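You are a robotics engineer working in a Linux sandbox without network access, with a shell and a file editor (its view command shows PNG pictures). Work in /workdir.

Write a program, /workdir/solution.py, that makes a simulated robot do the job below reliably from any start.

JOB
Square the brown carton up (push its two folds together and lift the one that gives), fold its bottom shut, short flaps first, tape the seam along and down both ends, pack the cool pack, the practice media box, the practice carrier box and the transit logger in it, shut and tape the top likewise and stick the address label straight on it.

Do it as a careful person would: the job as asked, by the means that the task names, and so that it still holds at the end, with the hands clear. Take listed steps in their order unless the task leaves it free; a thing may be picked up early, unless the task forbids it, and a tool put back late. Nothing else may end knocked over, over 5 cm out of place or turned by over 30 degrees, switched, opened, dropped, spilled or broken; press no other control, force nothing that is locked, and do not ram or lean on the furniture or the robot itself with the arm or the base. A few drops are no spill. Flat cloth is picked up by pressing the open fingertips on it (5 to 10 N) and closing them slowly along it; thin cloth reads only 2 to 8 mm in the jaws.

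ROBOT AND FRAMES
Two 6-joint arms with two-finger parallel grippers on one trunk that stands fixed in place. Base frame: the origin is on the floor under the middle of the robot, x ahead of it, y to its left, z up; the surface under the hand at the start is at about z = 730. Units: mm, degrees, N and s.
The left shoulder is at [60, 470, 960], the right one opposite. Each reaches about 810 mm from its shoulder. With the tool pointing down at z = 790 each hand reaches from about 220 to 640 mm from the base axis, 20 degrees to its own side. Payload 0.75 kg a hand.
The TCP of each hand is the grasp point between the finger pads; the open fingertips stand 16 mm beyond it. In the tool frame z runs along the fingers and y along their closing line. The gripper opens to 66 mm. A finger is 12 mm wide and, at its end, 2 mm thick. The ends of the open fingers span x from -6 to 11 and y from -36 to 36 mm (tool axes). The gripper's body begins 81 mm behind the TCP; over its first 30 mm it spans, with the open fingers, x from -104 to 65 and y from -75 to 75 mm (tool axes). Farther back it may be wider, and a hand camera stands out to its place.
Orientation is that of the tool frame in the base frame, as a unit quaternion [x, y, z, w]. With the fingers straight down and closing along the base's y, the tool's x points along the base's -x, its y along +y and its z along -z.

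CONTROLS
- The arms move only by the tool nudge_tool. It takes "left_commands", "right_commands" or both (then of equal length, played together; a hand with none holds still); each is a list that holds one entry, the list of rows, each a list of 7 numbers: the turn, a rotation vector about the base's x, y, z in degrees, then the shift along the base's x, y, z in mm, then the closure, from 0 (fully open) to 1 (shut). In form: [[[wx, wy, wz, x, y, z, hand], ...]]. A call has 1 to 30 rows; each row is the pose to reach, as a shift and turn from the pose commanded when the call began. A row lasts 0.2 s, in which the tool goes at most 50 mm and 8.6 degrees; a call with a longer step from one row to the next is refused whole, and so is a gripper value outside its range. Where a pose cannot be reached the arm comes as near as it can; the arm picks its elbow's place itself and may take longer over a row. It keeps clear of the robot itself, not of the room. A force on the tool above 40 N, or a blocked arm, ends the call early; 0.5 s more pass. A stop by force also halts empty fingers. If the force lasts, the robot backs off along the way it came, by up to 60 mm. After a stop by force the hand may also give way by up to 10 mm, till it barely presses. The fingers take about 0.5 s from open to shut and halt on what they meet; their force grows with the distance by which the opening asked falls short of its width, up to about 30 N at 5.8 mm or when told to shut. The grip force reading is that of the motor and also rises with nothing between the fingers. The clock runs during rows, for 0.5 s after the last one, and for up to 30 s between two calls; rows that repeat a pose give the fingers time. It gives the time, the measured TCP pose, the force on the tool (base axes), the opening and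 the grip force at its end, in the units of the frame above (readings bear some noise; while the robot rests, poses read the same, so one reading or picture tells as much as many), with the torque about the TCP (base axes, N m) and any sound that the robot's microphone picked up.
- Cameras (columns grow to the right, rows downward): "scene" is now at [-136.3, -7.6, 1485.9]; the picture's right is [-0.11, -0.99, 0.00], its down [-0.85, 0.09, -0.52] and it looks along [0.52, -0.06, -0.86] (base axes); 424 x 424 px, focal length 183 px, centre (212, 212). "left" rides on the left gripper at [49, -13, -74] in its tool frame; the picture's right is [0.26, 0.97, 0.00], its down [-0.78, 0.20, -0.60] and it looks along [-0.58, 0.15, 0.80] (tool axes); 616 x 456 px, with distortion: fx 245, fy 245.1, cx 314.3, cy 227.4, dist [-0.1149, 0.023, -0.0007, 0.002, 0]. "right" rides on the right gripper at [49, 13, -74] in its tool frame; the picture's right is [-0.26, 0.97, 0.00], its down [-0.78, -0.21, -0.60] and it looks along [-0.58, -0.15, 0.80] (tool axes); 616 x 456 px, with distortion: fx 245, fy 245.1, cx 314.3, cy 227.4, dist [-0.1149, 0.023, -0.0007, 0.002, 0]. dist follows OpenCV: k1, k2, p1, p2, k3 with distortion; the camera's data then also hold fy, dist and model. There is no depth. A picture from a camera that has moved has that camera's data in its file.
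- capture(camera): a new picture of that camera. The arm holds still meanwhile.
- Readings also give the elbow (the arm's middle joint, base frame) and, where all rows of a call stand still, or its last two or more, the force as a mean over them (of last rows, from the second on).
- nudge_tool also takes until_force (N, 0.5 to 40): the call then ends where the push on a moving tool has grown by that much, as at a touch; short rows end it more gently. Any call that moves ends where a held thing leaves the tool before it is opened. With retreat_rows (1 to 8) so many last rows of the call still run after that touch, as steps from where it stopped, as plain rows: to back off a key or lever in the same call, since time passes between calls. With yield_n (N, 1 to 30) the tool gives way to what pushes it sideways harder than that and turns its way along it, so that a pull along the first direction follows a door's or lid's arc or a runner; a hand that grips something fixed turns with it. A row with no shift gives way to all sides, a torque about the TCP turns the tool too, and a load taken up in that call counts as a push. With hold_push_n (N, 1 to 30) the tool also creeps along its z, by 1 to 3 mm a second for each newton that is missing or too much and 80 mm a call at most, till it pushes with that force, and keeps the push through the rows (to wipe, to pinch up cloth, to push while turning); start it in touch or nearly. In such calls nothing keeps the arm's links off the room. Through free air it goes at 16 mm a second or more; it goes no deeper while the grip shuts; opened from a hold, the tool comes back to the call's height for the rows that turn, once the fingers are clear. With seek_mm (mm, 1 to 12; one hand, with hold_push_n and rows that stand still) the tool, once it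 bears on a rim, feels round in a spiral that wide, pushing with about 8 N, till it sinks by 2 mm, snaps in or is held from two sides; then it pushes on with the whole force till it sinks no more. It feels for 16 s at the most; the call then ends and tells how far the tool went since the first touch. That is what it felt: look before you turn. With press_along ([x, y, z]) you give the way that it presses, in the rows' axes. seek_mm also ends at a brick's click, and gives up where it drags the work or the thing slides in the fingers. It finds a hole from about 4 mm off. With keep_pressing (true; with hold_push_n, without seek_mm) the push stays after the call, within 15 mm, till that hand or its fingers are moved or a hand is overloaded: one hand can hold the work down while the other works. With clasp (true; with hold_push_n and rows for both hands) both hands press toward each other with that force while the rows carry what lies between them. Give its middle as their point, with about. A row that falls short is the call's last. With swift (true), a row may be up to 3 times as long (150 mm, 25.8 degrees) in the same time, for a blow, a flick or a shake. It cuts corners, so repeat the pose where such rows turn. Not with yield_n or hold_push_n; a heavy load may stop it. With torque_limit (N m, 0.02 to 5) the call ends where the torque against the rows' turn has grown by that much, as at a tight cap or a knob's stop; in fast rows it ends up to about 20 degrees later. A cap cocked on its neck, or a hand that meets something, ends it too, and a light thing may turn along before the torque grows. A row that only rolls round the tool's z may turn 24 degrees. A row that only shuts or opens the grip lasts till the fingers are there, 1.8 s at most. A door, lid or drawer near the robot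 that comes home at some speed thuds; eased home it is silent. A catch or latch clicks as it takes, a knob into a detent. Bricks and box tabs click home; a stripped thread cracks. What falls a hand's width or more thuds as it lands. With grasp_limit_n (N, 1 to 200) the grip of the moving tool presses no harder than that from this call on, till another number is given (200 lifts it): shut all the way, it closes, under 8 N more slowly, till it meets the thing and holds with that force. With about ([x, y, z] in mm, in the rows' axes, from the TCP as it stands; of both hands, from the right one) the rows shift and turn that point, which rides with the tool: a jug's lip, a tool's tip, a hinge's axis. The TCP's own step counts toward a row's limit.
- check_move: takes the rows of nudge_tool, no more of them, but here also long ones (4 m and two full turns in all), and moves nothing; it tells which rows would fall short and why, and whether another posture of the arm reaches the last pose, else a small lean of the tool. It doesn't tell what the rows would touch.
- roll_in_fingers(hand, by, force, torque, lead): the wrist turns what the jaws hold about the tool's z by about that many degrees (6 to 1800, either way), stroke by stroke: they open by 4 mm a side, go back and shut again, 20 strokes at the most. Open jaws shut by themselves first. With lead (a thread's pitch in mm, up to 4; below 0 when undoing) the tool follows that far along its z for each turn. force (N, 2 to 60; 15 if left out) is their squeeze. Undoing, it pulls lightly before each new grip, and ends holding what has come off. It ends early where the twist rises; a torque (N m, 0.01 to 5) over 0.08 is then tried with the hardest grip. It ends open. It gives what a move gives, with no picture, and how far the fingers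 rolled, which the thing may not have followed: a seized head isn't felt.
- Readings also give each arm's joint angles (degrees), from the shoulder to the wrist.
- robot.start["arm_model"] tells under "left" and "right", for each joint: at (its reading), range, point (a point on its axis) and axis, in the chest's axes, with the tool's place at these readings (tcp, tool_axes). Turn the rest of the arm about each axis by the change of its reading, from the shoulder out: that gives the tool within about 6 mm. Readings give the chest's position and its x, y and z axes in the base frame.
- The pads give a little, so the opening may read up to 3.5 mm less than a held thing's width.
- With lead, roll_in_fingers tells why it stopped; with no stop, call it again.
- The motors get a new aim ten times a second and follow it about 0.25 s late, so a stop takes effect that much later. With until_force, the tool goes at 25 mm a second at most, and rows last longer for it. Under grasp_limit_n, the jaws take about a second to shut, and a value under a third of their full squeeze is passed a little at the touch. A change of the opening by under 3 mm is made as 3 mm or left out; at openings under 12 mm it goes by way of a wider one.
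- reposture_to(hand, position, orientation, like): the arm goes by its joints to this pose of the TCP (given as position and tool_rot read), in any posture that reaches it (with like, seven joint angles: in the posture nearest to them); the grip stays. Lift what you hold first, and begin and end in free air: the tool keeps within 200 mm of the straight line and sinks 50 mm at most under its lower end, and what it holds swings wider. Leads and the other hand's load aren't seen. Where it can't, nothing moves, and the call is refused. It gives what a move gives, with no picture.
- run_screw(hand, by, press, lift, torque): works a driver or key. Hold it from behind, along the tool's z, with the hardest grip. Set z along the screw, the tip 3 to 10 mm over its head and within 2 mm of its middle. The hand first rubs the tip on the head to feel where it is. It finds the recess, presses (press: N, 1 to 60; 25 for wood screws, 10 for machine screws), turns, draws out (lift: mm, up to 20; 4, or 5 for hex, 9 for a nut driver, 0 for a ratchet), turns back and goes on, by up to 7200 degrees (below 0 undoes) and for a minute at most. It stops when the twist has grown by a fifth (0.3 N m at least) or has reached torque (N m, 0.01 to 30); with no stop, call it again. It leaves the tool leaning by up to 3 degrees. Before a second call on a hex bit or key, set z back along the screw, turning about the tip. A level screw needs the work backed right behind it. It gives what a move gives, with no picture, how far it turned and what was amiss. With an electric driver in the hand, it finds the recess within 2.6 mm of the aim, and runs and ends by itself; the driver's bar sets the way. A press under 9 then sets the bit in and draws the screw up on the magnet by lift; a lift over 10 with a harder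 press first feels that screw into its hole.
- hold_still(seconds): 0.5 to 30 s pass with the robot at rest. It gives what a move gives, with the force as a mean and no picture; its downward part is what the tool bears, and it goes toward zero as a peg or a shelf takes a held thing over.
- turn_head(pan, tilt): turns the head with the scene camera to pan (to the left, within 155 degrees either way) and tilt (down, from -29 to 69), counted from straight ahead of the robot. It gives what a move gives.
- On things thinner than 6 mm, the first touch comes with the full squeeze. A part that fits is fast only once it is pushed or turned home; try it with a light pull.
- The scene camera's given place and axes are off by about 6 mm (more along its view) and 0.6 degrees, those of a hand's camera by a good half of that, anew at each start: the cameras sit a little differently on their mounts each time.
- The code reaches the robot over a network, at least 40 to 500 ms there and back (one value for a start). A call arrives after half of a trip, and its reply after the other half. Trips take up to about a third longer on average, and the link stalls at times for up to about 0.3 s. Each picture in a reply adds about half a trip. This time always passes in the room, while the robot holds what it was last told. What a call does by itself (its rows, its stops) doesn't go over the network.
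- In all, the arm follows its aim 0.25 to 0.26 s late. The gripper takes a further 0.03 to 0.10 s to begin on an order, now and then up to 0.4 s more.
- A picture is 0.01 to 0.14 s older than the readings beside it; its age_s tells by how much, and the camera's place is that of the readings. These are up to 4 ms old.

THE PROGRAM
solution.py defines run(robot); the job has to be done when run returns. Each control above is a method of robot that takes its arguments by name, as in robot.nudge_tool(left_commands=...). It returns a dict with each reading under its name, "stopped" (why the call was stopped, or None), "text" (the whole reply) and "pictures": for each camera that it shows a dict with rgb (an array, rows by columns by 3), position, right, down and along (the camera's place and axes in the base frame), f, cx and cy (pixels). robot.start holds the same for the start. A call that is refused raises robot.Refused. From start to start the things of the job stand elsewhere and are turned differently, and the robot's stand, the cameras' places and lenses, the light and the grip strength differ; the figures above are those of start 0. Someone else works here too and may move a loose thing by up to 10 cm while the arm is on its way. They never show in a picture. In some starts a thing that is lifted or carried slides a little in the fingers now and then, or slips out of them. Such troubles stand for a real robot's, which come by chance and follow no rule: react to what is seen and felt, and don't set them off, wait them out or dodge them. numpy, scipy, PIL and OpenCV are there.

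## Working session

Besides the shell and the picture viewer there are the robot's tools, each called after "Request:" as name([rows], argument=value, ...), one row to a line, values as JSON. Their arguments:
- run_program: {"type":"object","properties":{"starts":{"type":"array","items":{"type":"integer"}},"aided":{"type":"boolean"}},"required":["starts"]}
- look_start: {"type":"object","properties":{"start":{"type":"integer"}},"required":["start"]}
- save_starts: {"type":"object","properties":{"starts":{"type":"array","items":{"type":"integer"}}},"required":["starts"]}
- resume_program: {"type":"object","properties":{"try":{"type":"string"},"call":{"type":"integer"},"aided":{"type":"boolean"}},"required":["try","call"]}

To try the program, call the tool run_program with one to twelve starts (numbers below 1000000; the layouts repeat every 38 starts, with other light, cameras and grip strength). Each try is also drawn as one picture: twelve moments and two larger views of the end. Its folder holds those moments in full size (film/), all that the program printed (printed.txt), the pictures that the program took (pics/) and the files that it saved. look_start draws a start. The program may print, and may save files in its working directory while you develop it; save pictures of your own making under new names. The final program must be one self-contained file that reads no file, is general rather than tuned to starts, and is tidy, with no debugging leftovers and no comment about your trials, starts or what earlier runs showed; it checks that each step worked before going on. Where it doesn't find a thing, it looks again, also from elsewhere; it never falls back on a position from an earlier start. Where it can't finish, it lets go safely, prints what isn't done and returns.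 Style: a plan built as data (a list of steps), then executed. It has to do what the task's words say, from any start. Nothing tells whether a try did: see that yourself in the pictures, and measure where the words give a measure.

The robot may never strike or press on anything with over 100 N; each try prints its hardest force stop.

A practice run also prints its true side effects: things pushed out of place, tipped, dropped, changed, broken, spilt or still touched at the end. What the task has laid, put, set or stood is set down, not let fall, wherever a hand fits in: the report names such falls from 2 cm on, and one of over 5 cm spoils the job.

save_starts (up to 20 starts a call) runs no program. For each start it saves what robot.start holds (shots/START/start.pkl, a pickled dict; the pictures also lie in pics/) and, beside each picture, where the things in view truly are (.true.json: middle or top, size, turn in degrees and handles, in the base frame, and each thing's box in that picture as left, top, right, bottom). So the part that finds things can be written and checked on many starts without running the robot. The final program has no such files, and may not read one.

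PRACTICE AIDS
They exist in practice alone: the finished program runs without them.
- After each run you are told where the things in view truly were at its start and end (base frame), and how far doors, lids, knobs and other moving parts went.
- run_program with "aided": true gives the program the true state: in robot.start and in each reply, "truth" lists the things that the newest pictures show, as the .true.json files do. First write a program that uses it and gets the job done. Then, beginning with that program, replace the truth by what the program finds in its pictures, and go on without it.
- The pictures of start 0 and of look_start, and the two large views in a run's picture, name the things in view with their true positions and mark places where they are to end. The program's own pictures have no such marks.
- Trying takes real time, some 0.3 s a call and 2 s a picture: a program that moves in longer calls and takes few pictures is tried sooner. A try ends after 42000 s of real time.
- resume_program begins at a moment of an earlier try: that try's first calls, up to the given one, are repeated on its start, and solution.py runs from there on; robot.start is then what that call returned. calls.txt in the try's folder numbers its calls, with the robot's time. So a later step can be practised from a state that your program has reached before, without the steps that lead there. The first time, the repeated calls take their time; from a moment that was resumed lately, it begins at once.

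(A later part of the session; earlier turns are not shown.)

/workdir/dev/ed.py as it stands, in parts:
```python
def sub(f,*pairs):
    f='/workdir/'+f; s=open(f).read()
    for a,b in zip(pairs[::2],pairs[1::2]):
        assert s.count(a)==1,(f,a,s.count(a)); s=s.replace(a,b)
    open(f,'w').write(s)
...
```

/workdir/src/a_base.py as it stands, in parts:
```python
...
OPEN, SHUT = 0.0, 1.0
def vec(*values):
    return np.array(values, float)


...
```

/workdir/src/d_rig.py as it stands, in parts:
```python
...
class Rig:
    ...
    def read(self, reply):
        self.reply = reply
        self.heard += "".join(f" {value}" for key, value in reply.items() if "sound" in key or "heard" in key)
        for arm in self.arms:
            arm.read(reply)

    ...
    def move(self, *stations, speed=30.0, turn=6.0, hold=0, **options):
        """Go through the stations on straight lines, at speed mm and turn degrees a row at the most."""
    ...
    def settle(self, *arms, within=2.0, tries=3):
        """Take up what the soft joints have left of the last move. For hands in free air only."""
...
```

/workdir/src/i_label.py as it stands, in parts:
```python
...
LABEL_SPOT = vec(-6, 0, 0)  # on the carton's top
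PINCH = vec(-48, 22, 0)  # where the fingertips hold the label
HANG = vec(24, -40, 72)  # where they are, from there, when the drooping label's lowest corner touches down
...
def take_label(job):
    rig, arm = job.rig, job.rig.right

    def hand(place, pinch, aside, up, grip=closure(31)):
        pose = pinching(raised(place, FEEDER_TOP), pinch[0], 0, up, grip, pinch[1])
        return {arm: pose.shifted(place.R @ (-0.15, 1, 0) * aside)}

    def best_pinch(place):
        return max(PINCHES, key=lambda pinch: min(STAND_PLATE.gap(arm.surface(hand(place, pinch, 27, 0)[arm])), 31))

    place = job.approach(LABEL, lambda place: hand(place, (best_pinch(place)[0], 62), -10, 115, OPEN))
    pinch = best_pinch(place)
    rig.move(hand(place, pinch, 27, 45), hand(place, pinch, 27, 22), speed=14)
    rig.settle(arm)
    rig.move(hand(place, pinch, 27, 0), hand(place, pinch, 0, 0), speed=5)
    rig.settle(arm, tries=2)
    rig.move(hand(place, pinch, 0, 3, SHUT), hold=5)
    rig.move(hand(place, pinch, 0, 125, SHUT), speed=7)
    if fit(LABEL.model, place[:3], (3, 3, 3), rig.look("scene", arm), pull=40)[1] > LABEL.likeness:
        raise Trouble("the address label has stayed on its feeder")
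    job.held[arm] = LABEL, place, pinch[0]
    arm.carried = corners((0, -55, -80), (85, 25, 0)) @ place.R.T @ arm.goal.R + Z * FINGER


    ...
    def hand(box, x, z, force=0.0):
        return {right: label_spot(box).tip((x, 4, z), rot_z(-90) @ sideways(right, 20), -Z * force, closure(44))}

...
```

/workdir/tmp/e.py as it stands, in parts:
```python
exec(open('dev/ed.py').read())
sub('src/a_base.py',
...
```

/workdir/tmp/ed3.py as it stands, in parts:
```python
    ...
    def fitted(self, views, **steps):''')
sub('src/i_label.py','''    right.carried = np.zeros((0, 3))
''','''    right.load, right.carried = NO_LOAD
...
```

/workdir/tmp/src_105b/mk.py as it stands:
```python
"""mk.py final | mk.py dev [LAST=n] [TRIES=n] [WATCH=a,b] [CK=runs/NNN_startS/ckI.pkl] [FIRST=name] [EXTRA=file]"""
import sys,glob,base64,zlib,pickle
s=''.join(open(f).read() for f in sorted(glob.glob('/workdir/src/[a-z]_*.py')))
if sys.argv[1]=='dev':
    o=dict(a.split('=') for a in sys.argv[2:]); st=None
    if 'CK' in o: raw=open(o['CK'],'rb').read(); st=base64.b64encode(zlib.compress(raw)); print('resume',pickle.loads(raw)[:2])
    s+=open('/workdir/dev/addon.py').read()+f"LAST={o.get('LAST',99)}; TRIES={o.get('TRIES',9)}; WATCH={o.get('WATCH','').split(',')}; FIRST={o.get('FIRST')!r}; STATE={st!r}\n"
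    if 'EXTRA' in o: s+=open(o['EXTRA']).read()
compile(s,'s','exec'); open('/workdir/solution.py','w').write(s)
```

View /workdir/tmp/m.png

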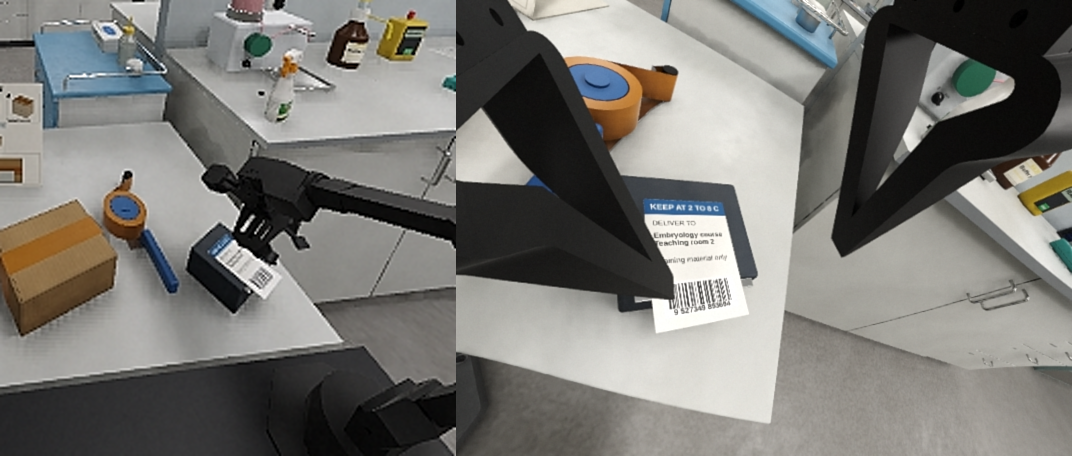

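```bash
cd /workdir && python3 - <<'E'
exec(open('dev/ed.py').read())
sub('src/i_label.py',
'''PINCH = vec(-48, 22, 0)''','''PINCH = vec(-49.5, 22, 0)''',
'''    rig.settle(arm, tries=2)
    rig.move(hand(place, pinch, 0, 3, SHUT), hold=5)''','''    rig.move(hand(place, pinch, 0, 3, SHUT), hold=5)''')
E
python3 dev/dry.py "[0,6,8,10,14]" 2>&1 | grep -i label; python3 src/mk.py dev; cat src/c_cal.py
```

```text
take_label:61 r address 6:1 10:1 n2


# ---------------------------------------------------------------- cameras and their calibration

HAND_CAMERA = (vec(49, 13, -74), vec(-0.58, -0.15, 0.80), vec(-0.26, 0.97, 0))  # right hand: place, along, right


def camera_at(arm, eye, target, tool_x):
    """The pose in which the hand's camera looks from eye at target, with the tool's x toward tool_x."""
    mirror = vec(1, -arm.side, 1)
    R = frame(vec(*target) - eye, tool_x) @ frame(HAND_CAMERA[1] * mirror, X).T
    return Pose(eye - R @ (HAND_CAMERA[0] * mirror), R, OPEN)


class Camera:
    """What calibration has found out about a camera."""

    def __init__(self, name, arm=None):
        self.name, self.arm = name, arm
        self.mount_error = np.zeros(6)
        self.white = None


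class View:
    """One picture, with the true place of its camera."""

    def __init__(self, camera, picture):
        self.camera = camera
        self.rgb = np.asarray(picture["rgb"], np.uint8)
        self.K = np.diag([picture["f"], picture.get("fy", picture["f"]), 1.0])
        self.K[:2, 2] = picture["cx"] - 0.5, picture["cy"] - 0.5
        self.dist = vec(*picture.get("dist", [0] * 5))
        axes = np.column_stack([picture[key] for key in ("right", "down", "along")])
        self.given = Pose(vec(*picture["position"]), Rotation.from_matrix(axes).as_matrix())
        arm = camera.arm
        if arm:
            self.read_joints, self.gap = arm.q - arm.encoder_error, arm.gap
            tool, given = arm.pose(self.read_joints), arm.mounted(self.given.p, self.given.R)
            self.given = Pose((given.p - tool.p) @ tool.R, tool.R.T @ given.R)
        self.maps = {}
        self.p = self.R = None
        self.place()

    def place(self):
        mount, arm = self.camera.mount_error, self.camera.arm
        self.p, self.R = self.given.p + mount[:3], rotation(mount[3:]) @ self.given.R
        if arm:
            tool = arm.pose(self.read_joints + arm.encoder_error)
            self.p, self.R = tool.p + tool.R @ self.p, tool.R @ self.R

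    def project(self, points):
        local = (points - self.p) @ self.R
        flat = local[:, :2] / np.maximum(local[:, 2:], 5)
        x, y = flat.T
        r2 = np.minimum(x * x + y * y, 5)
        k1, k2, p1, p2, k3 = self.dist
        x, y = np.clip(flat, -2, 2).T
        skew = np.column_stack([2 * p1 * x * y + p2 * (r2 + 2 * x * x), p1 * (r2 + 2 * y * y) + 2 * p2 * x * y])
        return (flat * (1 + r2 * (k1 + r2 * (k2 + r2 * k3)))[:, None] + skew) * np.diag(self.K)[:2] + self.K[:2, 2]

    def rays(self, pixels):
        """Unit rays through the pixels, in the camera's axes."""
        pixels = np.asarray(pixels, float).reshape(-1, 1, 2)
        flat = cv2.undistortPointsIter(pixels, self.K, self.dist, None, None, (3, 40, 1e-4)).reshape(-1, 2)
        rays = np.column_stack([flat, np.ones(len(flat))])
        return rays / np.linalg.norm(rays, axis=1, keepdims=True)


def features(view, views):
    """Rays and descriptors of a picture's landmarks, leaving out the fingers, which are dark in all the hand's views."""
    mask = None
    if view.camera.arm:
        level = np.array([other.rgb.max(2) for other in views if other.camera is view.camera])
        lit = np.percentile(level, 70, axis=0) > 0.5 * np.percentile(level, 85)
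        mask = cv2.erode(lit.astype(np.uint8), np.ones((9, 9)))
    sift = cv2.SIFT_create(1500, contrastThreshold=0.02, enable_precise_upscale=True)
    points, descriptors = sift.detectAndCompute(cv2.cvtColor(view.rgb, cv2.COLOR_RGB2GRAY), mask)
    if len(points) < 20:
        return None
    return view.rays([point.pt for point in points]), np.sqrt(descriptors / descriptors.sum(1, keepdims=True))


def shared_landmarks(views):
    """For pairs of views, the rays toward landmarks that both show."""
    found = [features(view, views) for view in views]
    pairs = []
    for i, j in itertools.combinations([k for k, f in enumerate(found) if f], 2):
        likeness = found[i][1] @ found[j][1].T
        rows, best = np.arange(len(likeness)), likeness.argmax(1)
        top = likeness[rows, best]
        likeness[rows, best] = 0
        a, b = found[i][0], found[j][0][best]
        plane = np.cross(views[j].p - views[i].p, a @ views[i].R.T)
        plausible = abs((plane * (b @ views[j].R.T)).sum(1)) < 0.2 * np.linalg.norm(plane, axis=1)
        good = plausible & (1 - top < 0.6 * (1 - likeness.max(1)))
        a, b = a[good], b[good]
        if len(a) < 14:
            continue
        inliers = cv2.findEssentialMat(a[:, :2] / a[:, 2:], b[:, :2] / b[:, 2:], np.eye(3), cv2.RANSAC, 0.99, 0.004, 150)[1]
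        keep = np.flatnonzero(inliers) if inliers is not None else []
        if len(keep) >= 12:
            keep = keep[::len(keep) // 100 + 1]
            pairs.append((i, j, a[keep], b[keep]))
    return pairs


def calibrate(cameras, views):
    """Find the errors of the encoders and of the mounts with which the rays toward shared landmarks meet."""
    pairs = shared_landmarks(views)
    if len(pairs) < 10:
        raise Trouble("too few landmarks to calibrate on")

    def apply(errors):
        for camera, error in zip(cameras, np.split(errors, [17, 34])):
            if camera.arm:
                camera.mount_error = error[:6] * (2.5, 2.5, 2.5, 0.25, 0.25, 0.25)
                camera.arm.encoder_error = error[6:12] * (1.5, 0.5, 0.5, 2, 2, 2)
                camera.arm.shoulder = camera.arm.given_shoulder + error[12:15] * 2
                camera.arm.tilt = rotation(vec(*error[15:], 0) * 0.25)
            else:
                camera.mount_error = error * (5, 5, 5, 0.5, 0.5, 0.5)
        for view in views:
            view.place()

    def misses(errors):
        apply(errors)
        out = []
        for i, j, a, b in pairs:
            E = views[j].R.T @ np.cross(np.eye(3), views[j].p - views[i].p) @ views[i].R
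            first, second = a @ E.T, b @ E
            out.append(245 * (first * b).sum(1) / np.sqrt((first ** 2 + second ** 2).sum(1)))
        return np.concatenate(out)

    errors = np.zeros(40)
    for scale in (20, 6, 2, 0.8, 0.4, 0.4):
        weights = 1 / np.hypot(1, misses(errors) / scale)
        errors = least_squares(lambda e: np.concatenate([misses(e) * weights, 0.6 * e]), errors, max_nfev=2).x
    return float(np.median(abs(misses(errors))))
```

Request:
run_program(starts=[78,88,56,76,86,120,115,118,119,95,128,122], aided=true)

```text
start 78: the program ran to its end; ended at 1422 s after 1059 calls; force stops 0; side effects: none; picture: runs/109_start78/film.png
truly, at the start (base frame, mm): brown carton middle [466.0, -104.0, 732.0], turned -77.0 degrees; cool pack middle [318.0, 231.0, 742.0], turned -24.0 degrees; brown carton inside top [422.0, -114.0, 808.0], turned -77.0 degrees; practice media box middle [299.0, 386.0, 749.0], turned -38.0 degrees; practice carrier box middle [470.0, 138.0, 743.0], turned -60.0 degrees; transit logger middle [577.0, 158.0, 739.0], turned -137.0 degrees; address label middle [409.0, -614.0, 806.0], turned -103.0 degrees; brown carton back bottom flap middle [413.0, -270.0, 741.0], turned to 0.0 degrees (shut 90.0, open 0.0); brown carton front bottom flap middle [379.0, -124.0, 732.0], turned to 0.0 degrees (shut 90.0, open 0.0); brown carton left bottom flap middle [375.0, -89.0, 738.0], turned to 0.0 degrees (shut 90.0, open 0.0); brown carton back wall middle [500.0, -250.0, 741.0], turned to 178.0 degrees (shut 90.0, open 0.0); brown carton left wall middle [458.0, -70.0, 738.0], turned to 2.0 degrees (shut 90.0, open 0.0); blue tape gun middle [446.0, -441.0, 759.0], turned -7.0 degrees;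 brown carton back top flap middle [586.0, -230.0, 741.0], turned to 0.0 degrees (shut 90.0, open 0.0); brown carton front top flap middle [552.0, -84.0, 732.0], turned to 0.0 degrees (shut 90.0, open 0.0); brown carton left top flap middle [541.0, -51.0, 738.0], turned to 0.0 degrees (shut 90.0, open 0.0)
truly, at the end (base frame, mm): brown carton middle [477.0, -97.0, 782.0], turned -72.0 degrees; practice media box middle [419.0, -173.0, 756.0], turned 107.0 degrees; practice carrier box middle [383.0, -74.0, 774.0], turned -70.0 degrees; transit logger middle [417.0, -170.0, 784.0], turned 108.0 degrees; address label middle [409.0, -614.0, 806.0], turned -103.0 degrees; blue tape gun middle [364.0, -457.0, 759.0], turned 171.0 degrees; label feeder middle [434.0, -620.0, 767.0], turned -103.0 degrees; brown carton right top flap middle [426.0, -195.0, 830.0], turned to 88.7 degrees (shut 90.0, open 0.0); brown carton right wall middle [439.0, -230.0, 782.0], turned to 87.7 degrees (shut 90.0, open 0.0); brown carton back top flap middle [361.0, -141.0, 856.0], turned to 52.9 degrees (shut 90.0, open 0.0); brown carton back wall middle [332.0, -151.0, 782.0], turned to 92.3 degrees (shut 90.0, open 0.0); brown carton front top flap middle [448.0, -107.0, 856.0], turned to 52.9 degrees (shut 90.0, open 0.0); brown carton left wall middle [369.0, -18.0, 782.0], turned to 87.7 degrees (shut 90.0, open 0.0); brown carton left top flap middle [383.0, -54.0, 830.0], turned to 88.7 degrees (shut 90.0, open 0.0)
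truly, parts that move: brown carton back bottom flap turns from 90 (shut) to 0 (open) degrees: 0 at the start, 0 to 90.3 on the way, 90 at the end; brown carton front bottom flap turns from 90 (shut) to 0 (open) degrees: 0 at the start, -0.1 to 90.3 on the way, 90 at the end; brown carton left bottom flap turns from 90 (shut) to 0 (open) degrees: 0 at the start, 0 to 108.8 on the way, 89.7 at the end; brown carton back wall turns from 90 (shut) to 0 (open) degrees: 178 at the start, 45 to 178 on the way, 92.3 at the end; brown carton left wall turns from 90 (shut) to 0 (open) degrees: 2 at the start, 2 to 135 on the way, 87.7 at the end; brown carton back top flap turns from 90 (shut) to 0 (open) degrees: 0 at the start, -30.7 to 90.3 on the way, 52.9 at the end; brown carton front top flap turns from 90 (shut) to 0 (open) degrees: 0 at the start, -41.2 to 90.3 on the way, 52.9 at the end; brown carton left top flap turns from 90 (shut) to 0 (open) degrees: 0 at the start, -2.1 to 109.6 on the way, 88.7 at the end
putting the tape gun back: a pose was out of reach
tape the top: stopped in row 12 (right hand): the held thing left the tool
letting go: the fallen tape gun is not to be seen
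letting go: the fallen tape gun is not to be seen
letting go: the fallen tape gun is not to be seen
tape the top: things keep moving
letting go: the fallen tape gun is not to be seen
letting go: the fallen tape gun is not to be seen
letting go: the fallen tape gun is not to be seen
tape the top: things keep moving
letting go: the fallen tape gun is not to be seen
letting go: the fallen tape gun is not to be seen
letting go: the fallen tape gun is not to be seen
tape the top: things keep moving
letting go: the fallen tape gun is not to be seen
letting go: the fallen tape gun is not to be seen
letting go: the fallen tape gun is not to be seen
tape the top: things keep moving
letting go: the fallen tape gun is not to be seen
letting go: the fallen tape gun is not to be seen
letting go: the fallen tape gun is not to be seen
GAVE UP at 17

start 88: the program ran to its end; ended at 1140 s after 726 calls; force stops 0; side effects: none; picture: runs/109_start88/film.png
truly, at the start (base frame, mm): brown carton middle [450.0, 0.0, 732.0], turned -79.0 degrees; cool pack middle [350.0, 183.0, 742.0], turned 159.0 degrees; brown carton inside top [407.0, -9.0, 808.0], turned -79.0 degrees; practice media box middle [310.0, 442.0, 749.0], turned 176.0 degrees; practice carrier box middle [433.0, 270.0, 743.0], turned 9.0 degrees; transit logger middle [589.0, 255.0, 739.0], turned 14.0 degrees; address label middle [348.0, -574.0, 806.0], turned -91.0 degrees; brown carton front bottom flap middle [363.0, -17.0, 732.0], turned to 0.0 degrees (shut 90.0, open 0.0); brown carton left bottom flap middle [360.0, 18.0, 738.0], turned to 0.0 degrees (shut 90.0, open 0.0); brown carton back bottom flap middle [392.0, -164.0, 741.0], turned to 0.0 degrees (shut 90.0, open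 0.0); brown carton left wall middle [443.0, 34.0, 738.0], turned to 2.0 degrees (shut 90.0, open 0.0); brown carton back wall middle [479.0, -147.0, 741.0], turned to 178.0 degrees (shut 90.0, open 0.0); brown carton left top flap middle [527.0, 51.0, 738.0], turned to 0.0 degrees (shut 90.0, open 0.0); brown carton front top flap middle [537.0, 17.0, 732.0], turned to 0.0 degrees (shut 90.0, open 0.0); brown carton back top flap middle [567.0, -130.0, 741.0], turned to 0.0 degrees (shut 90.0, open 0.0); blue tape gun middle [499.0, -357.0, 759.0], turned 18.0 degrees
truly, at the end (base frame, mm): brown carton middle [478.0, -82.0, 782.0], turned -69.0 degrees; address label middle [394.0, -113.0, 835.0], turned 20.0 degrees; label feeder middle [374.0, -575.0, 767.0], turned -91.0 degrees; blue tape gun middle [505.0, -359.0, 759.0], turned 18.0 degrees; brown carton right top flap middle [433.0, -181.0, 829.0], turned to 89.9 degrees (shut 90.0, open 0.0); brown carton right wall middle [447.0, -216.0, 782.0], turned to 88.7 degrees (shut 90.0, open 0.0); brown carton back top flap middle [371.0, -127.0, 833.0], turned to 90.3 degrees (shut 90.0, open 0.0); brown carton back wall middle [336.0, -141.0, 782.0], turned to 91.3 degrees (shut 90.0, open 0.0); brown carton front top flap middle [442.0, -96.0, 833.0], turned to 90.3 degrees (shut 90.0, open 0.0); brown carton left wall middle [366.0, -8.0, 782.0], turned to 88.7 degrees (shut 90.0, open 0.0); brown carton left top flap middle [381.0, -43.0, 829.0], turned to 89.9 degrees (shut 90.0, open 0.0)
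truly, parts that move: brown carton front bottom flap turns from 90 (shut) to 0 (open) degrees: 0 at the start, 0 to 90.3 on the way, 90 at the end; brown carton left bottom flap turns from 90 (shut) to 0 (open) degrees: 0 at the start, 0 to 108.6 on the way, 89.7 at the end; brown carton back bottom flap turns from 90 (shut) to 0 (open) degrees: 0 at the start, 0 to 90.3 on the way, 90 at the end; brown carton left wall turns from 90 (shut) to 0 (open) degrees: 2 at the start, 2 to 135 on the way, 88.7 at the end; brown carton back wall turns from 90 (shut) to 0 (open) degrees: 178 at the start, 45 to 178 on the way, 91.3 at the end; brown carton left top flap turns from 90 (shut) to 0 (open) degrees: 0 at the start, 0 to 109.3 on the way, 89.9 at the end; brown carton front top flap turns from 90 (shut) to 0 (open) degrees: 0 at the start, -40.4 to 90.3 on the way, 90.3 at the end; brown carton back top flap turns from 90 (shut) to 0 (open) degrees: 0 at the start, -32.1 to 90.3 on the way, 90.3 at the end
putting the tape gun back: a pose was out of reach

start 56: the program ran to its end; ended at 1464 s after 954 calls; force stops 1, the hardest at 40 N; side effects: none; picture: runs/109_start56/film.png
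truly, at the start (base frame, mm): brown carton middle [442.0, 77.0, 732.0], turned -99.0 degrees; cool pack middle [413.0, 399.0, 742.0], turned -87.0 degrees; brown carton inside top [398.0, 84.0, 808.0], turned -99.0 degrees; practice media box middle [492.0, 517.0, 749.0], turned -47.0 degrees; practice carrier box middle [490.0, 285.0, 743.0], turned 168.0 degrees; transit logger middle [301.0, 316.0, 739.0], turned -87.0 degrees; address label middle [411.0, -482.0, 806.0], turned -98.0 degrees; brown carton back bottom flap middle [332.0, -57.0, 741.0], turned to 0.0 degrees (shut 90.0, open 0.0); brown carton back wall middle [419.0, -71.0, 741.0], turned to 178.0 degrees (shut 90.0, open 0.0); brown carton front bottom flap middle [355.0, 91.0, 732.0], turned to 0.0 degrees (shut 90.0, open 0.0); brown carton left bottom flap middle [364.0, 125.0, 738.0], turned to 0.0 degrees (shut 90.0, open 0.0); brown carton left wall middle [448.0, 112.0, 738.0], turned to 2.0 degrees (shut 90.0, open 0.0); brown carton left top flap middle [532.0, 99.0, 738.0], turned to 0.0 degrees (shut 90.0, open 0.0); brown carton back top flap middle [507.0, -84.0, 741.0], turned to 0.0 degrees (shut 90.0, open 0.0); brown carton front top flap middle [530.0, 64.0, 732.0], turned to 0.0 degrees (shut 90.0, open 0.0); carton leaflet middle [770.0, 123.0, 863.0], turned -94.0 degrees
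truly, at the end (base frame, mm): brown carton middle [484.0, -98.0, 782.0], turned -73.0 degrees; address label middle [403.0, -124.0, 835.0], turned 18.0 degrees; label feeder middle [436.0, -486.0, 767.0], turned -97.0 degrees; blue tape gun middle [457.0, -322.0, 759.0], turned -5.0 degrees; brown carton right top flap middle [432.0, -191.0, 829.0], turned to 89.9 degrees (shut 90.0, open 0.0); brown carton right wall middle [444.0, -228.0, 782.0], turned to 89.7 degrees (shut 90.0, open 0.0); brown carton back top flap middle [374.0, -132.0, 833.0], turned to 90.2 degrees (shut 90.0, open 0.0); brown carton back wall middle [338.0, -144.0, 782.0], turned to 90.3 degrees (shut 90.0, open 0.0); brown carton front top flap middle [448.0, -109.0, 833.0], turned to 90.2 degrees (shut 90.0, open 0.0); brown carton left wall middle [378.0, -14.0, 782.0], turned to 89.7 degrees (shut 90.0, open 0.0); brown carton left top flap middle [389.0, -50.0, 829.0], turned to 89.9 degrees (shut 90.0, open 0.0)
truly, parts that move: brown carton back bottom flap turns from 90 (shut) to 0 (open) degrees: 0 at the start, 0 to 90.3 on the way, 90 at the end; brown carton back wall turns from 90 (shut) to 0 (open) degrees: 178 at the start, 45 to 178 on the way, 90.3 at the end; brown carton front bottom flap turns from 90 (shut) to 0 (open) degrees: 0 at the start, 0 to 90.3 on the way, 90 at the end; brown carton left bottom flap turns from 90 (shut) to 0 (open) degrees: 0 at the start, 0 to 108.9 on the way, 89.7 at the end; brown carton left wall turns from 90 (shut) to 0 (open) degrees: 2 at the start, 2 to 135 on the way, 89.7 at the end; brown carton left top flap turns from 90 (shut) to 0 (open) degrees: 0 at the start, 0 to 108.6 on the way, 89.9 at the end; brown carton back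 top flap turns from 90 (shut) to 0 (open) degrees: 0 at the start, -32.6 to 90.3 on the way, 90.2 at the end; brown carton front top flap turns from 90 (shut) to 0 (open) degrees: 0 at the start, -41.3 to 90.3 on the way, 90.2 at the end
tape the top: no tape comes off the gun
tape the top: no tape comes off the gun
tape the top: stopped in row 18 (right hand): the force on the tool passed its limit at 40 N

start 76: the program ran to its end; ended at 992 s after 688 calls; force stops 0; side effects: none; picture: runs/109_start76/film.png
truly, at the start (base frame, mm): cool pack middle [496.0, 266.0, 742.0], turned -81.0 degrees; brown carton inside top [454.0, 56.0, 808.0], turned -122.0 degrees; practice media box middle [362.0, 320.0, 749.0], turned 135.0 degrees; practice carrier box middle [357.0, 445.0, 743.0], turned -161.0 degrees; transit logger middle [515.0, 377.0, 739.0], turned 26.0 degrees; address label middle [343.0, -519.0, 806.0], turned -62.0 degrees; brown carton back bottom flap middle [337.0, -47.0, 741.0], turned to 0.0 degrees (shut 90.0, open 0.0); brown carton back wall middle [412.0, -95.0, 741.0], turned to 178.0 degrees (shut 90.0, open 0.0); brown carton front bottom flap middle [417.0, 79.0, 732.0], turned to 0.0 degrees (shut 90.0, open 0.0); brown carton left bottom flap middle [439.0, 107.0, 738.0], turned to 0.0 degrees (shut 90.0, open 0.0); brown carton back top flap middle [487.0, -142.0, 741.0], turned to 0.0 degrees (shut 90.0, open 0.0); brown carton left wall middle [511.0, 61.0, 738.0], turned to 2.0 degrees (shut 90.0, open 0.0); brown carton front top flap middle [567.0, -16.0, 732.0], turned to 0.0 degrees (shut 90.0, open 0.0); brown carton left top flap middle [583.0, 16.0, 738.0], turned to 0.0 degrees (shut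 90.0, open 0.0)
truly, at the end (base frame, mm): brown carton middle [475.0, -91.0, 782.0], turned -72.0 degrees; address label middle [395.0, -120.0, 835.0], turned 16.0 degrees; label feeder middle [366.0, -507.0, 767.0], turned -62.0 degrees; blue tape gun middle [488.0, -344.0, 759.0], turned 5.0 degrees; brown carton right top flap middle [425.0, -188.0, 829.0], turned to 90.0 degrees (shut 90.0, open 0.0); brown carton right wall middle [438.0, -224.0, 782.0], turned to 88.3 degrees (shut 90.0, open 0.0); brown carton back top flap middle [367.0, -132.0, 833.0], turned to 90.3 degrees (shut 90.0, open 0.0); brown carton back wall middle [331.0, -144.0, 782.0], turned to 91.7 degrees (shut 90.0, open 0.0); brown carton front top flap middle [439.0, -103.0, 833.0], turned to 90.3 degrees (shut 90.0, open 0.0); brown carton left wall middle [368.0, -11.0, 782.0], turned to 88.3 degrees (shut 90.0, open 0.0); brown carton left top flap middle [381.0, -47.0, 829.0], turned to 90.0 degrees (shut 90.0, open 0.0)
truly, parts that move: brown carton back bottom flap turns from 90 (shut) to 0 (open) degrees: 0 at the start, 0 to 90.3 on the way, 90 at the end; brown carton back wall turns from 90 (shut) to 0 (open) degrees: 178 at the start, 45 to 178 on the way, 91.7 at the end; brown carton front bottom flap turns from 90 (shut) to 0 (open) degrees: 0 at the start, 0 to 90.3 on the way, 90 at the end; brown carton left bottom flap turns from 90 (shut) to 0 (open) degrees: 0 at the start, 0 to 108.7 on the way, 89.7 at the end; brown carton back top flap turns from 90 (shut) to 0 (open) degrees: 0 at the start, -30.2 to 90.3 on the way, 90.3 at the end; brown carton left wall turns from 90 (shut) to 0 (open) degrees: 2 at the start, 2 to 135 on the way, 88.3 at the end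; brown carton front top flap turns from 90 (shut) to 0 (open) degrees: 0 at the start, -42.3 to 90.3 on the way, 90.3 at the end; brown carton left top flap turns from 90 (shut) to 0 (open) degrees: 0 at the start, 0 to 109.5 on the way, 90 at the end

start 86: the program ran to its end; ended at 1271 s after 859 calls; force stops 0; side effects: none; picture: runs/109_start86/film.png
truly, at the start (base frame, mm): brown carton middle [414.0, -32.0, 732.0], turned -112.0 degrees; cool pack middle [311.0, 220.0, 742.0], turned 93.0 degrees; brown carton inside top [373.0, -15.0, 808.0], turned -112.0 degrees; practice media box middle [305.0, 429.0, 749.0], turned -127.0 degrees; practice carrier box middle [411.0, 191.0, 743.0], turned -45.0 degrees; transit logger middle [585.0, 273.0, 739.0], turned -162.0 degrees; address label middle [311.0, -577.0, 806.0], turned -87.0 degrees; brown carton back bottom flap middle [275.0, -137.0, 741.0], turned to 0.0 degrees (shut 90.0, open 0.0); brown carton back wall middle [358.0, -171.0, 741.0], turned to 178.0 degrees (shut 90.0, open 0.0); brown carton front bottom flap middle [332.0, 2.0, 732.0], turned to 0.0 degrees (shut 90.0, open 0.0); brown carton left bottom flap middle [348.0, 33.0, 738.0], turned to 0.0 degrees (shut 90.0, open 0.0); brown carton left wall middle [427.0, 1.0, 738.0], turned to 2.0 degrees (shut 90.0, open 0.0); brown carton back top flap middle [440.0, -204.0, 741.0], turned to 0.0 degrees (shut 90.0, open 0.0); brown carton front top flap middle [496.0, -65.0, 732.0], turned to 0.0 degrees (shut 90.0, open 0.0); brown carton left top flap middle [506.0, -31.0, 738.0], turned to 0.0 degrees (shut 90.0, open 0.0); blue tape gun middle [450.0, -370.0, 759.0], turned 2.0 degrees
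truly, at the end (base frame, mm): brown carton middle [478.0, -85.0, 782.0], turned -69.0 degrees; address label middle [401.0, -110.0, 835.0], turned 19.0 degrees; label feeder middle [336.0, -576.0, 767.0], turned -87.0 degrees; blue tape gun middle [454.0, -371.0, 759.0], turned 2.0 degrees; brown carton right top flap middle [432.0, -184.0, 829.0], turned to 90.0 degrees (shut 90.0, open 0.0); brown carton right wall middle [446.0, -219.0, 782.0], turned to 88.3 degrees (shut 90.0, open 0.0); brown carton back top flap middle [371.0, -130.0, 833.0], turned to 90.2 degrees (shut 90.0, open 0.0); brown carton back wall middle [336.0, -143.0, 782.0], turned to 91.7 degrees (shut 90.0, open 0.0); brown carton front top flap middle [442.0, -99.0, 833.0], turned to 90.3 degrees (shut 90.0, open 0.0); brown carton left wall middle [367.0, -10.0, 782.0], turned to 88.3 degrees (shut 90.0, open 0.0); brown carton left top flap middle [382.0, -45.0, 829.0], turned to 90.0 degrees (shut 90.0, open 0.0)
truly, parts that move: brown carton back bottom flap turns from 90 (shut) to 0 (open) degrees: 0 at the start, 0 to 90.3 on the way, 90 at the end; brown carton back wall turns from 90 (shut) to 0 (open) degrees: 178 at the start, 45 to 178 on the way, 91.7 at the end; brown carton front bottom flap turns from 90 (shut) to 0 (open) degrees: 0 at the start, 0 to 90.3 on the way, 90 at the end; brown carton left bottom flap turns from 90 (shut) to 0 (open) degrees: 0 at the start, 0 to 108.2 on the way, 89.7 at the end; brown carton left wall turns from 90 (shut) to 0 (open) degrees: 2 at the start, 2 to 135 on the way, 88.3 at the end; brown carton back top flap turns from 90 (shut) to 0 (open) degrees: 0 at the start, -31.6 to 90.3 on the way, 90.2 at the end; brown carton front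 top flap turns from 90 (shut) to 0 (open) degrees: 0 at the start, -43.6 to 90.3 on the way, 90.3 at the end; brown carton left top flap turns from 90 (shut) to 0 (open) degrees: 0 at the start, 0 to 112.3 on the way, 90 at the end
tape the bottom: the tape has gaps

start 120: the program ran to its end; ended at 1185 s after 743 calls; force stops 0; side effects: none; picture: runs/109_start120/film.png
truly, at the start (base frame, mm): brown carton middle [354.0, -45.0, 732.0], turned -70.0 degrees; cool pack middle [340.0, 164.0, 742.0], turned -5.0 degrees; brown carton inside top [312.0, -60.0, 808.0], turned -70.0 degrees; practice media box middle [370.0, 318.0, 749.0], turned -1.0 degrees; practice carrier box middle [467.0, 161.0, 743.0], turned -95.0 degrees; transit logger middle [532.0, 330.0, 739.0], turned 173.0 degrees; address label middle [289.0, -543.0, 806.0], turned -96.0 degrees; brown carton back wall middle [405.0, -186.0, 741.0], turned to 178.0 degrees (shut 90.0, open 0.0); brown carton back bottom flap middle [322.0, -216.0, 741.0], turned to 0.0 degrees (shut 90.0, open 0.0); brown carton back top flap middle [489.0, -155.0, 741.0], turned to 0.0 degrees (shut 90.0, open 0.0); brown carton front bottom flap middle [270.0, -75.0, 732.0], turned to 0.0 degrees (shut 90.0, open 0.0); blue tape gun middle [440.0, -366.0, 759.0], turned 8.0 degrees; brown carton left wall middle [342.0, -12.0, 738.0], turned to 2.0 degrees (shut 90.0, open 0.0); brown carton left bottom flap middle [262.0, -41.0, 738.0], turned to 0.0 degrees (shut 90.0, open 0.0); brown carton front top flap middle [437.0, -15.0, 732.0], turned to 0.0 degrees (shut 90.0, open 0.0); brown carton left top flap middle [422.0, 17.0, 738.0], turned to 0.0 degrees (shut 90.0, open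 0.0)
truly, at the end (base frame, mm): brown carton middle [475.0, -91.0, 782.0], turned -70.0 degrees; address label middle [396.0, -127.0, 835.0], turned 19.0 degrees; label feeder middle [314.0, -546.0, 767.0], turned -96.0 degrees; blue tape gun middle [441.0, -367.0, 759.0], turned 7.0 degrees; brown carton right top flap middle [427.0, -190.0, 829.0], turned to 90.0 degrees (shut 90.0, open 0.0); brown carton right wall middle [441.0, -225.0, 782.0], turned to 87.6 degrees (shut 90.0, open 0.0); brown carton back top flap middle [369.0, -136.0, 833.0], turned to 90.3 degrees (shut 90.0, open 0.0); brown carton back wall middle [333.0, -148.0, 782.0], turned to 92.4 degrees (shut 90.0, open 0.0); brown carton front top flap middle [439.0, -104.0, 833.0], turned to 90.3 degrees (shut 90.0, open 0.0); brown carton left wall middle [366.0, -14.0, 782.0], turned to 87.6 degrees (shut 90.0, open 0.0); brown carton left top flap middle [381.0, -50.0, 829.0], turned to 90.0 degrees (shut 90.0, open 0.0)
truly, parts that move: brown carton back wall turns from 90 (shut) to 0 (open) degrees: 178 at the start, 45 to 178 on the way, 92.4 at the end; brown carton back bottom flap turns from 90 (shut) to 0 (open) degrees: 0 at the start, -0.4 to 90.3 on the way, 90 at the end; brown carton back top flap turns from 90 (shut) to 0 (open) degrees: 0 at the start, -31.2 to 90.3 on the way, 90.3 at the end; brown carton front bottom flap turns from 90 (shut) to 0 (open) degrees: 0 at the start, 0 to 90.3 on the way, 90 at the end; brown carton left wall turns from 90 (shut) to 0 (open) degrees: 2 at the start, 2 to 135 on the way, 87.6 at the end; brown carton left bottom flap turns from 90 (shut) to 0 (open) degrees: 0 at the start, 0 to 108.5 on the way, 89.7 at the end; brown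 carton front top flap turns from 90 (shut) to 0 (open) degrees: 0 at the start, -41.4 to 90.3 on the way, 90.3 at the end; brown carton left top flap turns from 90 (shut) to 0 (open) degrees: 0 at the start, 0 to 113.2 on the way, 90 at the end

start 115: the program ran to its end; ended at 1157 s after 785 calls; force stops 0; side effects: none; picture: runs/109_start115/film.png
truly, at the start (base frame, mm): brown carton middle [344.0, 5.0, 732.0], turned -74.0 degrees; cool pack middle [331.0, 243.0, 742.0], turned 36.0 degrees; brown carton inside top [301.0, -8.0, 808.0], turned -74.0 degrees; practice media box middle [375.0, 427.0, 749.0], turned 167.0 degrees; practice carrier box middle [465.0, 217.0, 743.0], turned 173.0 degrees; transit logger middle [586.0, 330.0, 739.0], turned -126.0 degrees; address label middle [384.0, -530.0, 806.0], turned -83.0 degrees; brown carton back bottom flap middle [301.0, -164.0, 741.0], turned to 0.0 degrees (shut 90.0, open 0.0); brown carton front bottom flap middle [259.0, -20.0, 732.0], turned to 0.0 degrees (shut 90.0, open 0.0); brown carton back wall middle [386.0, -139.0, 741.0], turned to 178.0 degrees (shut 90.0, open 0.0); brown carton left bottom flap middle [253.0, 15.0, 738.0], turned to 0.0 degrees (shut 90.0, open 0.0); brown carton left wall middle [334.0, 39.0, 738.0], turned to 2.0 degrees (shut 90.0, open 0.0); brown carton left top flap middle [416.0, 63.0, 738.0], turned to 0.0 degrees (shut 90.0, open 0.0); brown carton back top flap middle [472.0, -114.0, 741.0], turned to 0.0 degrees (shut 90.0, open 0.0); brown carton front top flap middle [429.0, 30.0, 732.0], turned to 0.0 degrees (shut 90.0, open 0.0); blue tape gun middle [426.0, -329.0, 759.0], turned 20.0 degrees
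truly, at the end (base frame, mm): brown carton middle [477.0, -86.0, 782.0], turned -70.0 degrees; address label middle [395.0, -123.0, 835.0], turned 20.0 degrees; label feeder middle [410.0, -527.0, 767.0], turned -83.0 degrees; blue tape gun middle [428.0, -330.0, 759.0], turned 19.0 degrees; brown carton right top flap middle [430.0, -185.0, 829.0], turned to 89.9 degrees (shut 90.0, open 0.0); brown carton right wall middle [444.0, -221.0, 782.0], turned to 87.5 degrees (shut 90.0, open 0.0); brown carton back top flap middle [371.0, -132.0, 833.0], turned to 90.3 degrees (shut 90.0, open 0.0); brown carton back wall middle [335.0, -145.0, 782.0], turned to 92.5 degrees (shut 90.0, open 0.0); brown carton front top flap middle [441.0, -99.0, 833.0], turned to 90.2 degrees (shut 90.0, open 0.0); brown carton left wall middle [367.0, -11.0, 782.0], turned to 87.5 degrees (shut 90.0, open 0.0); brown carton left top flap middle [382.0, -46.0, 829.0], turned to 89.9 degrees (shut 90.0, open 0.0)
truly, parts that move: brown carton back bottom flap turns from 90 (shut) to 0 (open) degrees: 0 at the start, 0 to 90.3 on the way, 90 at the end; brown carton front bottom flap turns from 90 (shut) to 0 (open) degrees: 0 at the start, 0 to 90.3 on the way, 90 at the end; brown carton back wall turns from 90 (shut) to 0 (open) degrees: 178 at the start, 45 to 178 on the way, 92.5 at the end; brown carton left bottom flap turns from 90 (shut) to 0 (open) degrees: 0 at the start, 0 to 108.5 on the way, 89.7 at the end; brown carton left wall turns from 90 (shut) to 0 (open) degrees: 2 at the start, 2 to 135 on the way, 87.5 at the end; brown carton left top flap turns from 90 (shut) to 0 (open) degrees: 0 at the start, 0 to 109.5 on the way, 89.9 at the end; brown carton back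 top flap turns from 90 (shut) to 0 (open) degrees: 0 at the start, -32.5 to 90.3 on the way, 90.3 at the end; brown carton front top flap turns from 90 (shut) to 0 (open) degrees: 0 at the start, -41.3 to 90.3 on the way, 90.2 at the end
pack the practice media box: things keep moving

start 118: the program ran to its end; ended at 1183 s after 742 calls; force stops 0; side effects: none; picture: runs/109_start118/film.png
truly, at the start (base frame, mm): brown carton middle [361.0, -67.0, 732.0], turned -65.0 degrees; cool pack middle [531.0, 209.0, 742.0], turned 166.0 degrees; brown carton inside top [320.0, -85.0, 808.0], turned -65.0 degrees; practice media box middle [310.0, 238.0, 749.0], turned -97.0 degrees; practice carrier box middle [313.0, 119.0, 743.0], turned -5.0 degrees; transit logger middle [442.0, 319.0, 739.0], turned 2.0 degrees; address label middle [398.0, -625.0, 806.0], turned -56.0 degrees; brown carton back bottom flap middle [343.0, -240.0, 741.0], turned to 0.0 degrees (shut 90.0, open 0.0); brown carton back wall middle [423.0, -203.0, 741.0], turned to 178.0 degrees (shut 90.0, open 0.0); brown carton back top flap middle [504.0, -166.0, 741.0], turned to 0.0 degrees (shut 90.0, open 0.0); brown carton front bottom flap middle [280.0, -104.0, 732.0], turned to 0.0 degrees (shut 90.0, open 0.0); brown carton left bottom flap middle [269.0, -70.0, 738.0], turned to 0.0 degrees (shut 90.0, open 0.0); blue tape gun middle [455.0, -434.0, 759.0], turned 0.0 degrees; brown carton left wall middle [346.0, -35.0, 738.0], turned to 2.0 degrees (shut 90.0, open 0.0); brown carton front top flap middle [442.0, -30.0, 732.0], turned to 0.0 degrees (shut 90.0, open 0.0); brown carton left top flap middle [423.0, 1.0, 738.0], turned to 0.0 degrees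 (shut 90.0, open 0.0)
truly, at the end (base frame, mm): brown carton middle [475.0, -80.0, 782.0], turned -69.0 degrees; address label middle [396.0, -120.0, 835.0], turned 22.0 degrees; blue tape gun middle [457.0, -436.0, 759.0], turned -1.0 degrees; label feeder middle [420.0, -610.0, 767.0], turned -56.0 degrees; brown carton right top flap middle [430.0, -177.0, 829.0], turned to 90.0 degrees (shut 90.0, open 0.0); brown carton right wall middle [443.0, -213.0, 782.0], turned to 89.6 degrees (shut 90.0, open 0.0); brown carton back top flap middle [367.0, -123.0, 833.0], turned to 90.3 degrees (shut 90.0, open 0.0); brown carton back wall middle [332.0, -137.0, 782.0], turned to 90.4 degrees (shut 90.0, open 0.0); brown carton front top flap middle [439.0, -94.0, 833.0], turned to 90.3 degrees (shut 90.0, open 0.0); brown carton left wall middle [362.0, -4.0, 782.0], turned to 89.6 degrees (shut 90.0, open 0.0); brown carton left top flap middle [376.0, -40.0, 829.0], turned to 90.0 degrees (shut 90.0, open 0.0)
truly, parts that move: brown carton back bottom flap turns from 90 (shut) to 0 (open) degrees: 0 at the start, 0 to 90.3 on the way, 90 at the end; brown carton back wall turns from 90 (shut) to 0 (open) degrees: 178 at the start, 45 to 178 on the way, 90.4 at the end; brown carton back top flap turns from 90 (shut) to 0 (open) degrees: 0 at the start, -30.5 to 90.3 on the way, 90.3 at the end; brown carton front bottom flap turns from 90 (shut) to 0 (open) degrees: 0 at the start, 0 to 90.3 on the way, 90 at the end; brown carton left bottom flap turns from 90 (shut) to 0 (open) degrees: 0 at the start, 0 to 109.3 on the way, 89.7 at the end; brown carton left wall turns from 90 (shut) to 0 (open) degrees: 2 at the start, 2 to 135 on the way, 89.6 at the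 end; brown carton front top flap turns from 90 (shut) to 0 (open) degrees: 0 at the start, -41.3 to 90.3 on the way, 90.3 at the end; brown carton left top flap turns from 90 (shut) to 0 (open) degrees: 0 at the start, 0 to 109.4 on the way, 90 at the end

start 119: the program ran to its end; ended at 1524 s after 995 calls; force stops 0; side effects: none; picture: runs/109_start119/film.png
truly, at the start (base frame, mm): brown carton middle [395.0, 20.0, 732.0], turned -128.0 degrees; cool pack middle [336.0, 263.0, 742.0], turned 77.0 degrees; brown carton inside top [360.0, 47.0, 808.0], turned -128.0 degrees; practice media box middle [299.0, 378.0, 749.0], turned -179.0 degrees; practice carrier box middle [446.0, 400.0, 743.0], turned 143.0 degrees; transit logger middle [549.0, 200.0, 739.0], turned 53.0 degrees; address label middle [340.0, -515.0, 806.0], turned -71.0 degrees; brown carton back wall middle [304.0, -99.0, 741.0], turned to 178.0 degrees (shut 90.0, open 0.0); brown carton left wall middle [417.0, 47.0, 738.0], turned to 2.0 degrees (shut 90.0, open 0.0); brown carton back bottom flap middle [233.0, -45.0, 741.0], turned to 0.0 degrees (shut 90.0, open 0.0); brown carton back top flap middle [374.0, -153.0, 741.0], turned to 0.0 degrees (shut 90.0, open 0.0); brown carton front bottom flap middle [325.0, 74.0, 732.0], turned to 0.0 degrees (shut 90.0, open 0.0); brown carton front top flap middle [466.0, -35.0, 732.0], turned to 0.0 degrees (shut 90.0, open 0.0); brown carton left bottom flap middle [349.0, 99.0, 738.0], turned to 0.0 degrees (shut 90.0, open 0.0); brown carton left top flap middle [484.0, -4.0, 738.0], turned to 0.0 degrees (shut 90.0, open 0.0); blue tape gun middle [441.0, -334.0, 759.0], turned 3.0 degrees
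truly, at the end (base frame, mm): brown carton middle [483.0, -98.0, 782.0], turned -70.0 degrees; address label middle [400.0, -129.0, 835.0], turned 19.0 degrees; label feeder middle [365.0, -506.0, 767.0], turned -71.0 degrees; blue tape gun middle [450.0, -338.0, 759.0], turned 3.0 degrees; brown carton right top flap middle [436.0, -195.0, 829.0], turned to 89.9 degrees (shut 90.0, open 0.0); brown carton right wall middle [449.0, -230.0, 782.0], turned to 88.7 degrees (shut 90.0, open 0.0); brown carton back top flap middle [376.0, -140.0, 833.0], turned to 90.3 degrees (shut 90.0, open 0.0); brown carton back wall middle [340.0, -153.0, 782.0], turned to 91.3 degrees (shut 90.0, open 0.0); brown carton front top flap middle [447.0, -111.0, 833.0], turned to 90.2 degrees (shut 90.0, open 0.0); brown carton left wall middle [373.0, -20.0, 782.0], turned to 88.7 degrees (shut 90.0, open 0.0); brown carton left top flap middle [387.0, -56.0, 829.0], turned to 89.9 degrees (shut 90.0, open 0.0)
truly, parts that move: brown carton back wall turns from 90 (shut) to 0 (open) degrees: 178 at the start, 45 to 178 on the way, 91.3 at the end; brown carton left wall turns from 90 (shut) to 0 (open) degrees: 2 at the start, 2 to 135 on the way, 88.7 at the end; brown carton back bottom flap turns from 90 (shut) to 0 (open) degrees: 0 at the start, -0.5 to 90.3 on the way, 90 at the end; brown carton back top flap turns from 90 (shut) to 0 (open) degrees: 0 at the start, -32.6 to 90.3 on the way, 90.3 at the end; brown carton front bottom flap turns from 90 (shut) to 0 (open) degrees: 0 at the start, 0 to 90.3 on the way, 90 at the end; brown carton front top flap turns from 90 (shut) to 0 (open) degrees: 0 at the start, -41.8 to 90.3 on the way, 90.2 at the end; brown carton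 left bottom flap turns from 90 (shut) to 0 (open) degrees: 0 at the start, 0 to 108.5 on the way, 89.7 at the end; brown carton left top flap turns from 90 (shut) to 0 (open) degrees: 0 at the start, 0 to 109.2 on the way, 89.9 at the end
tape the bottom: no tape comes off the gun
tape the top: the tape has gaps
tape the top: the roller is caught

start 95: the program ran to its end; ended at 864 s after 484 calls; force stops 0; side effects: none; picture: runs/109_start95/film.png
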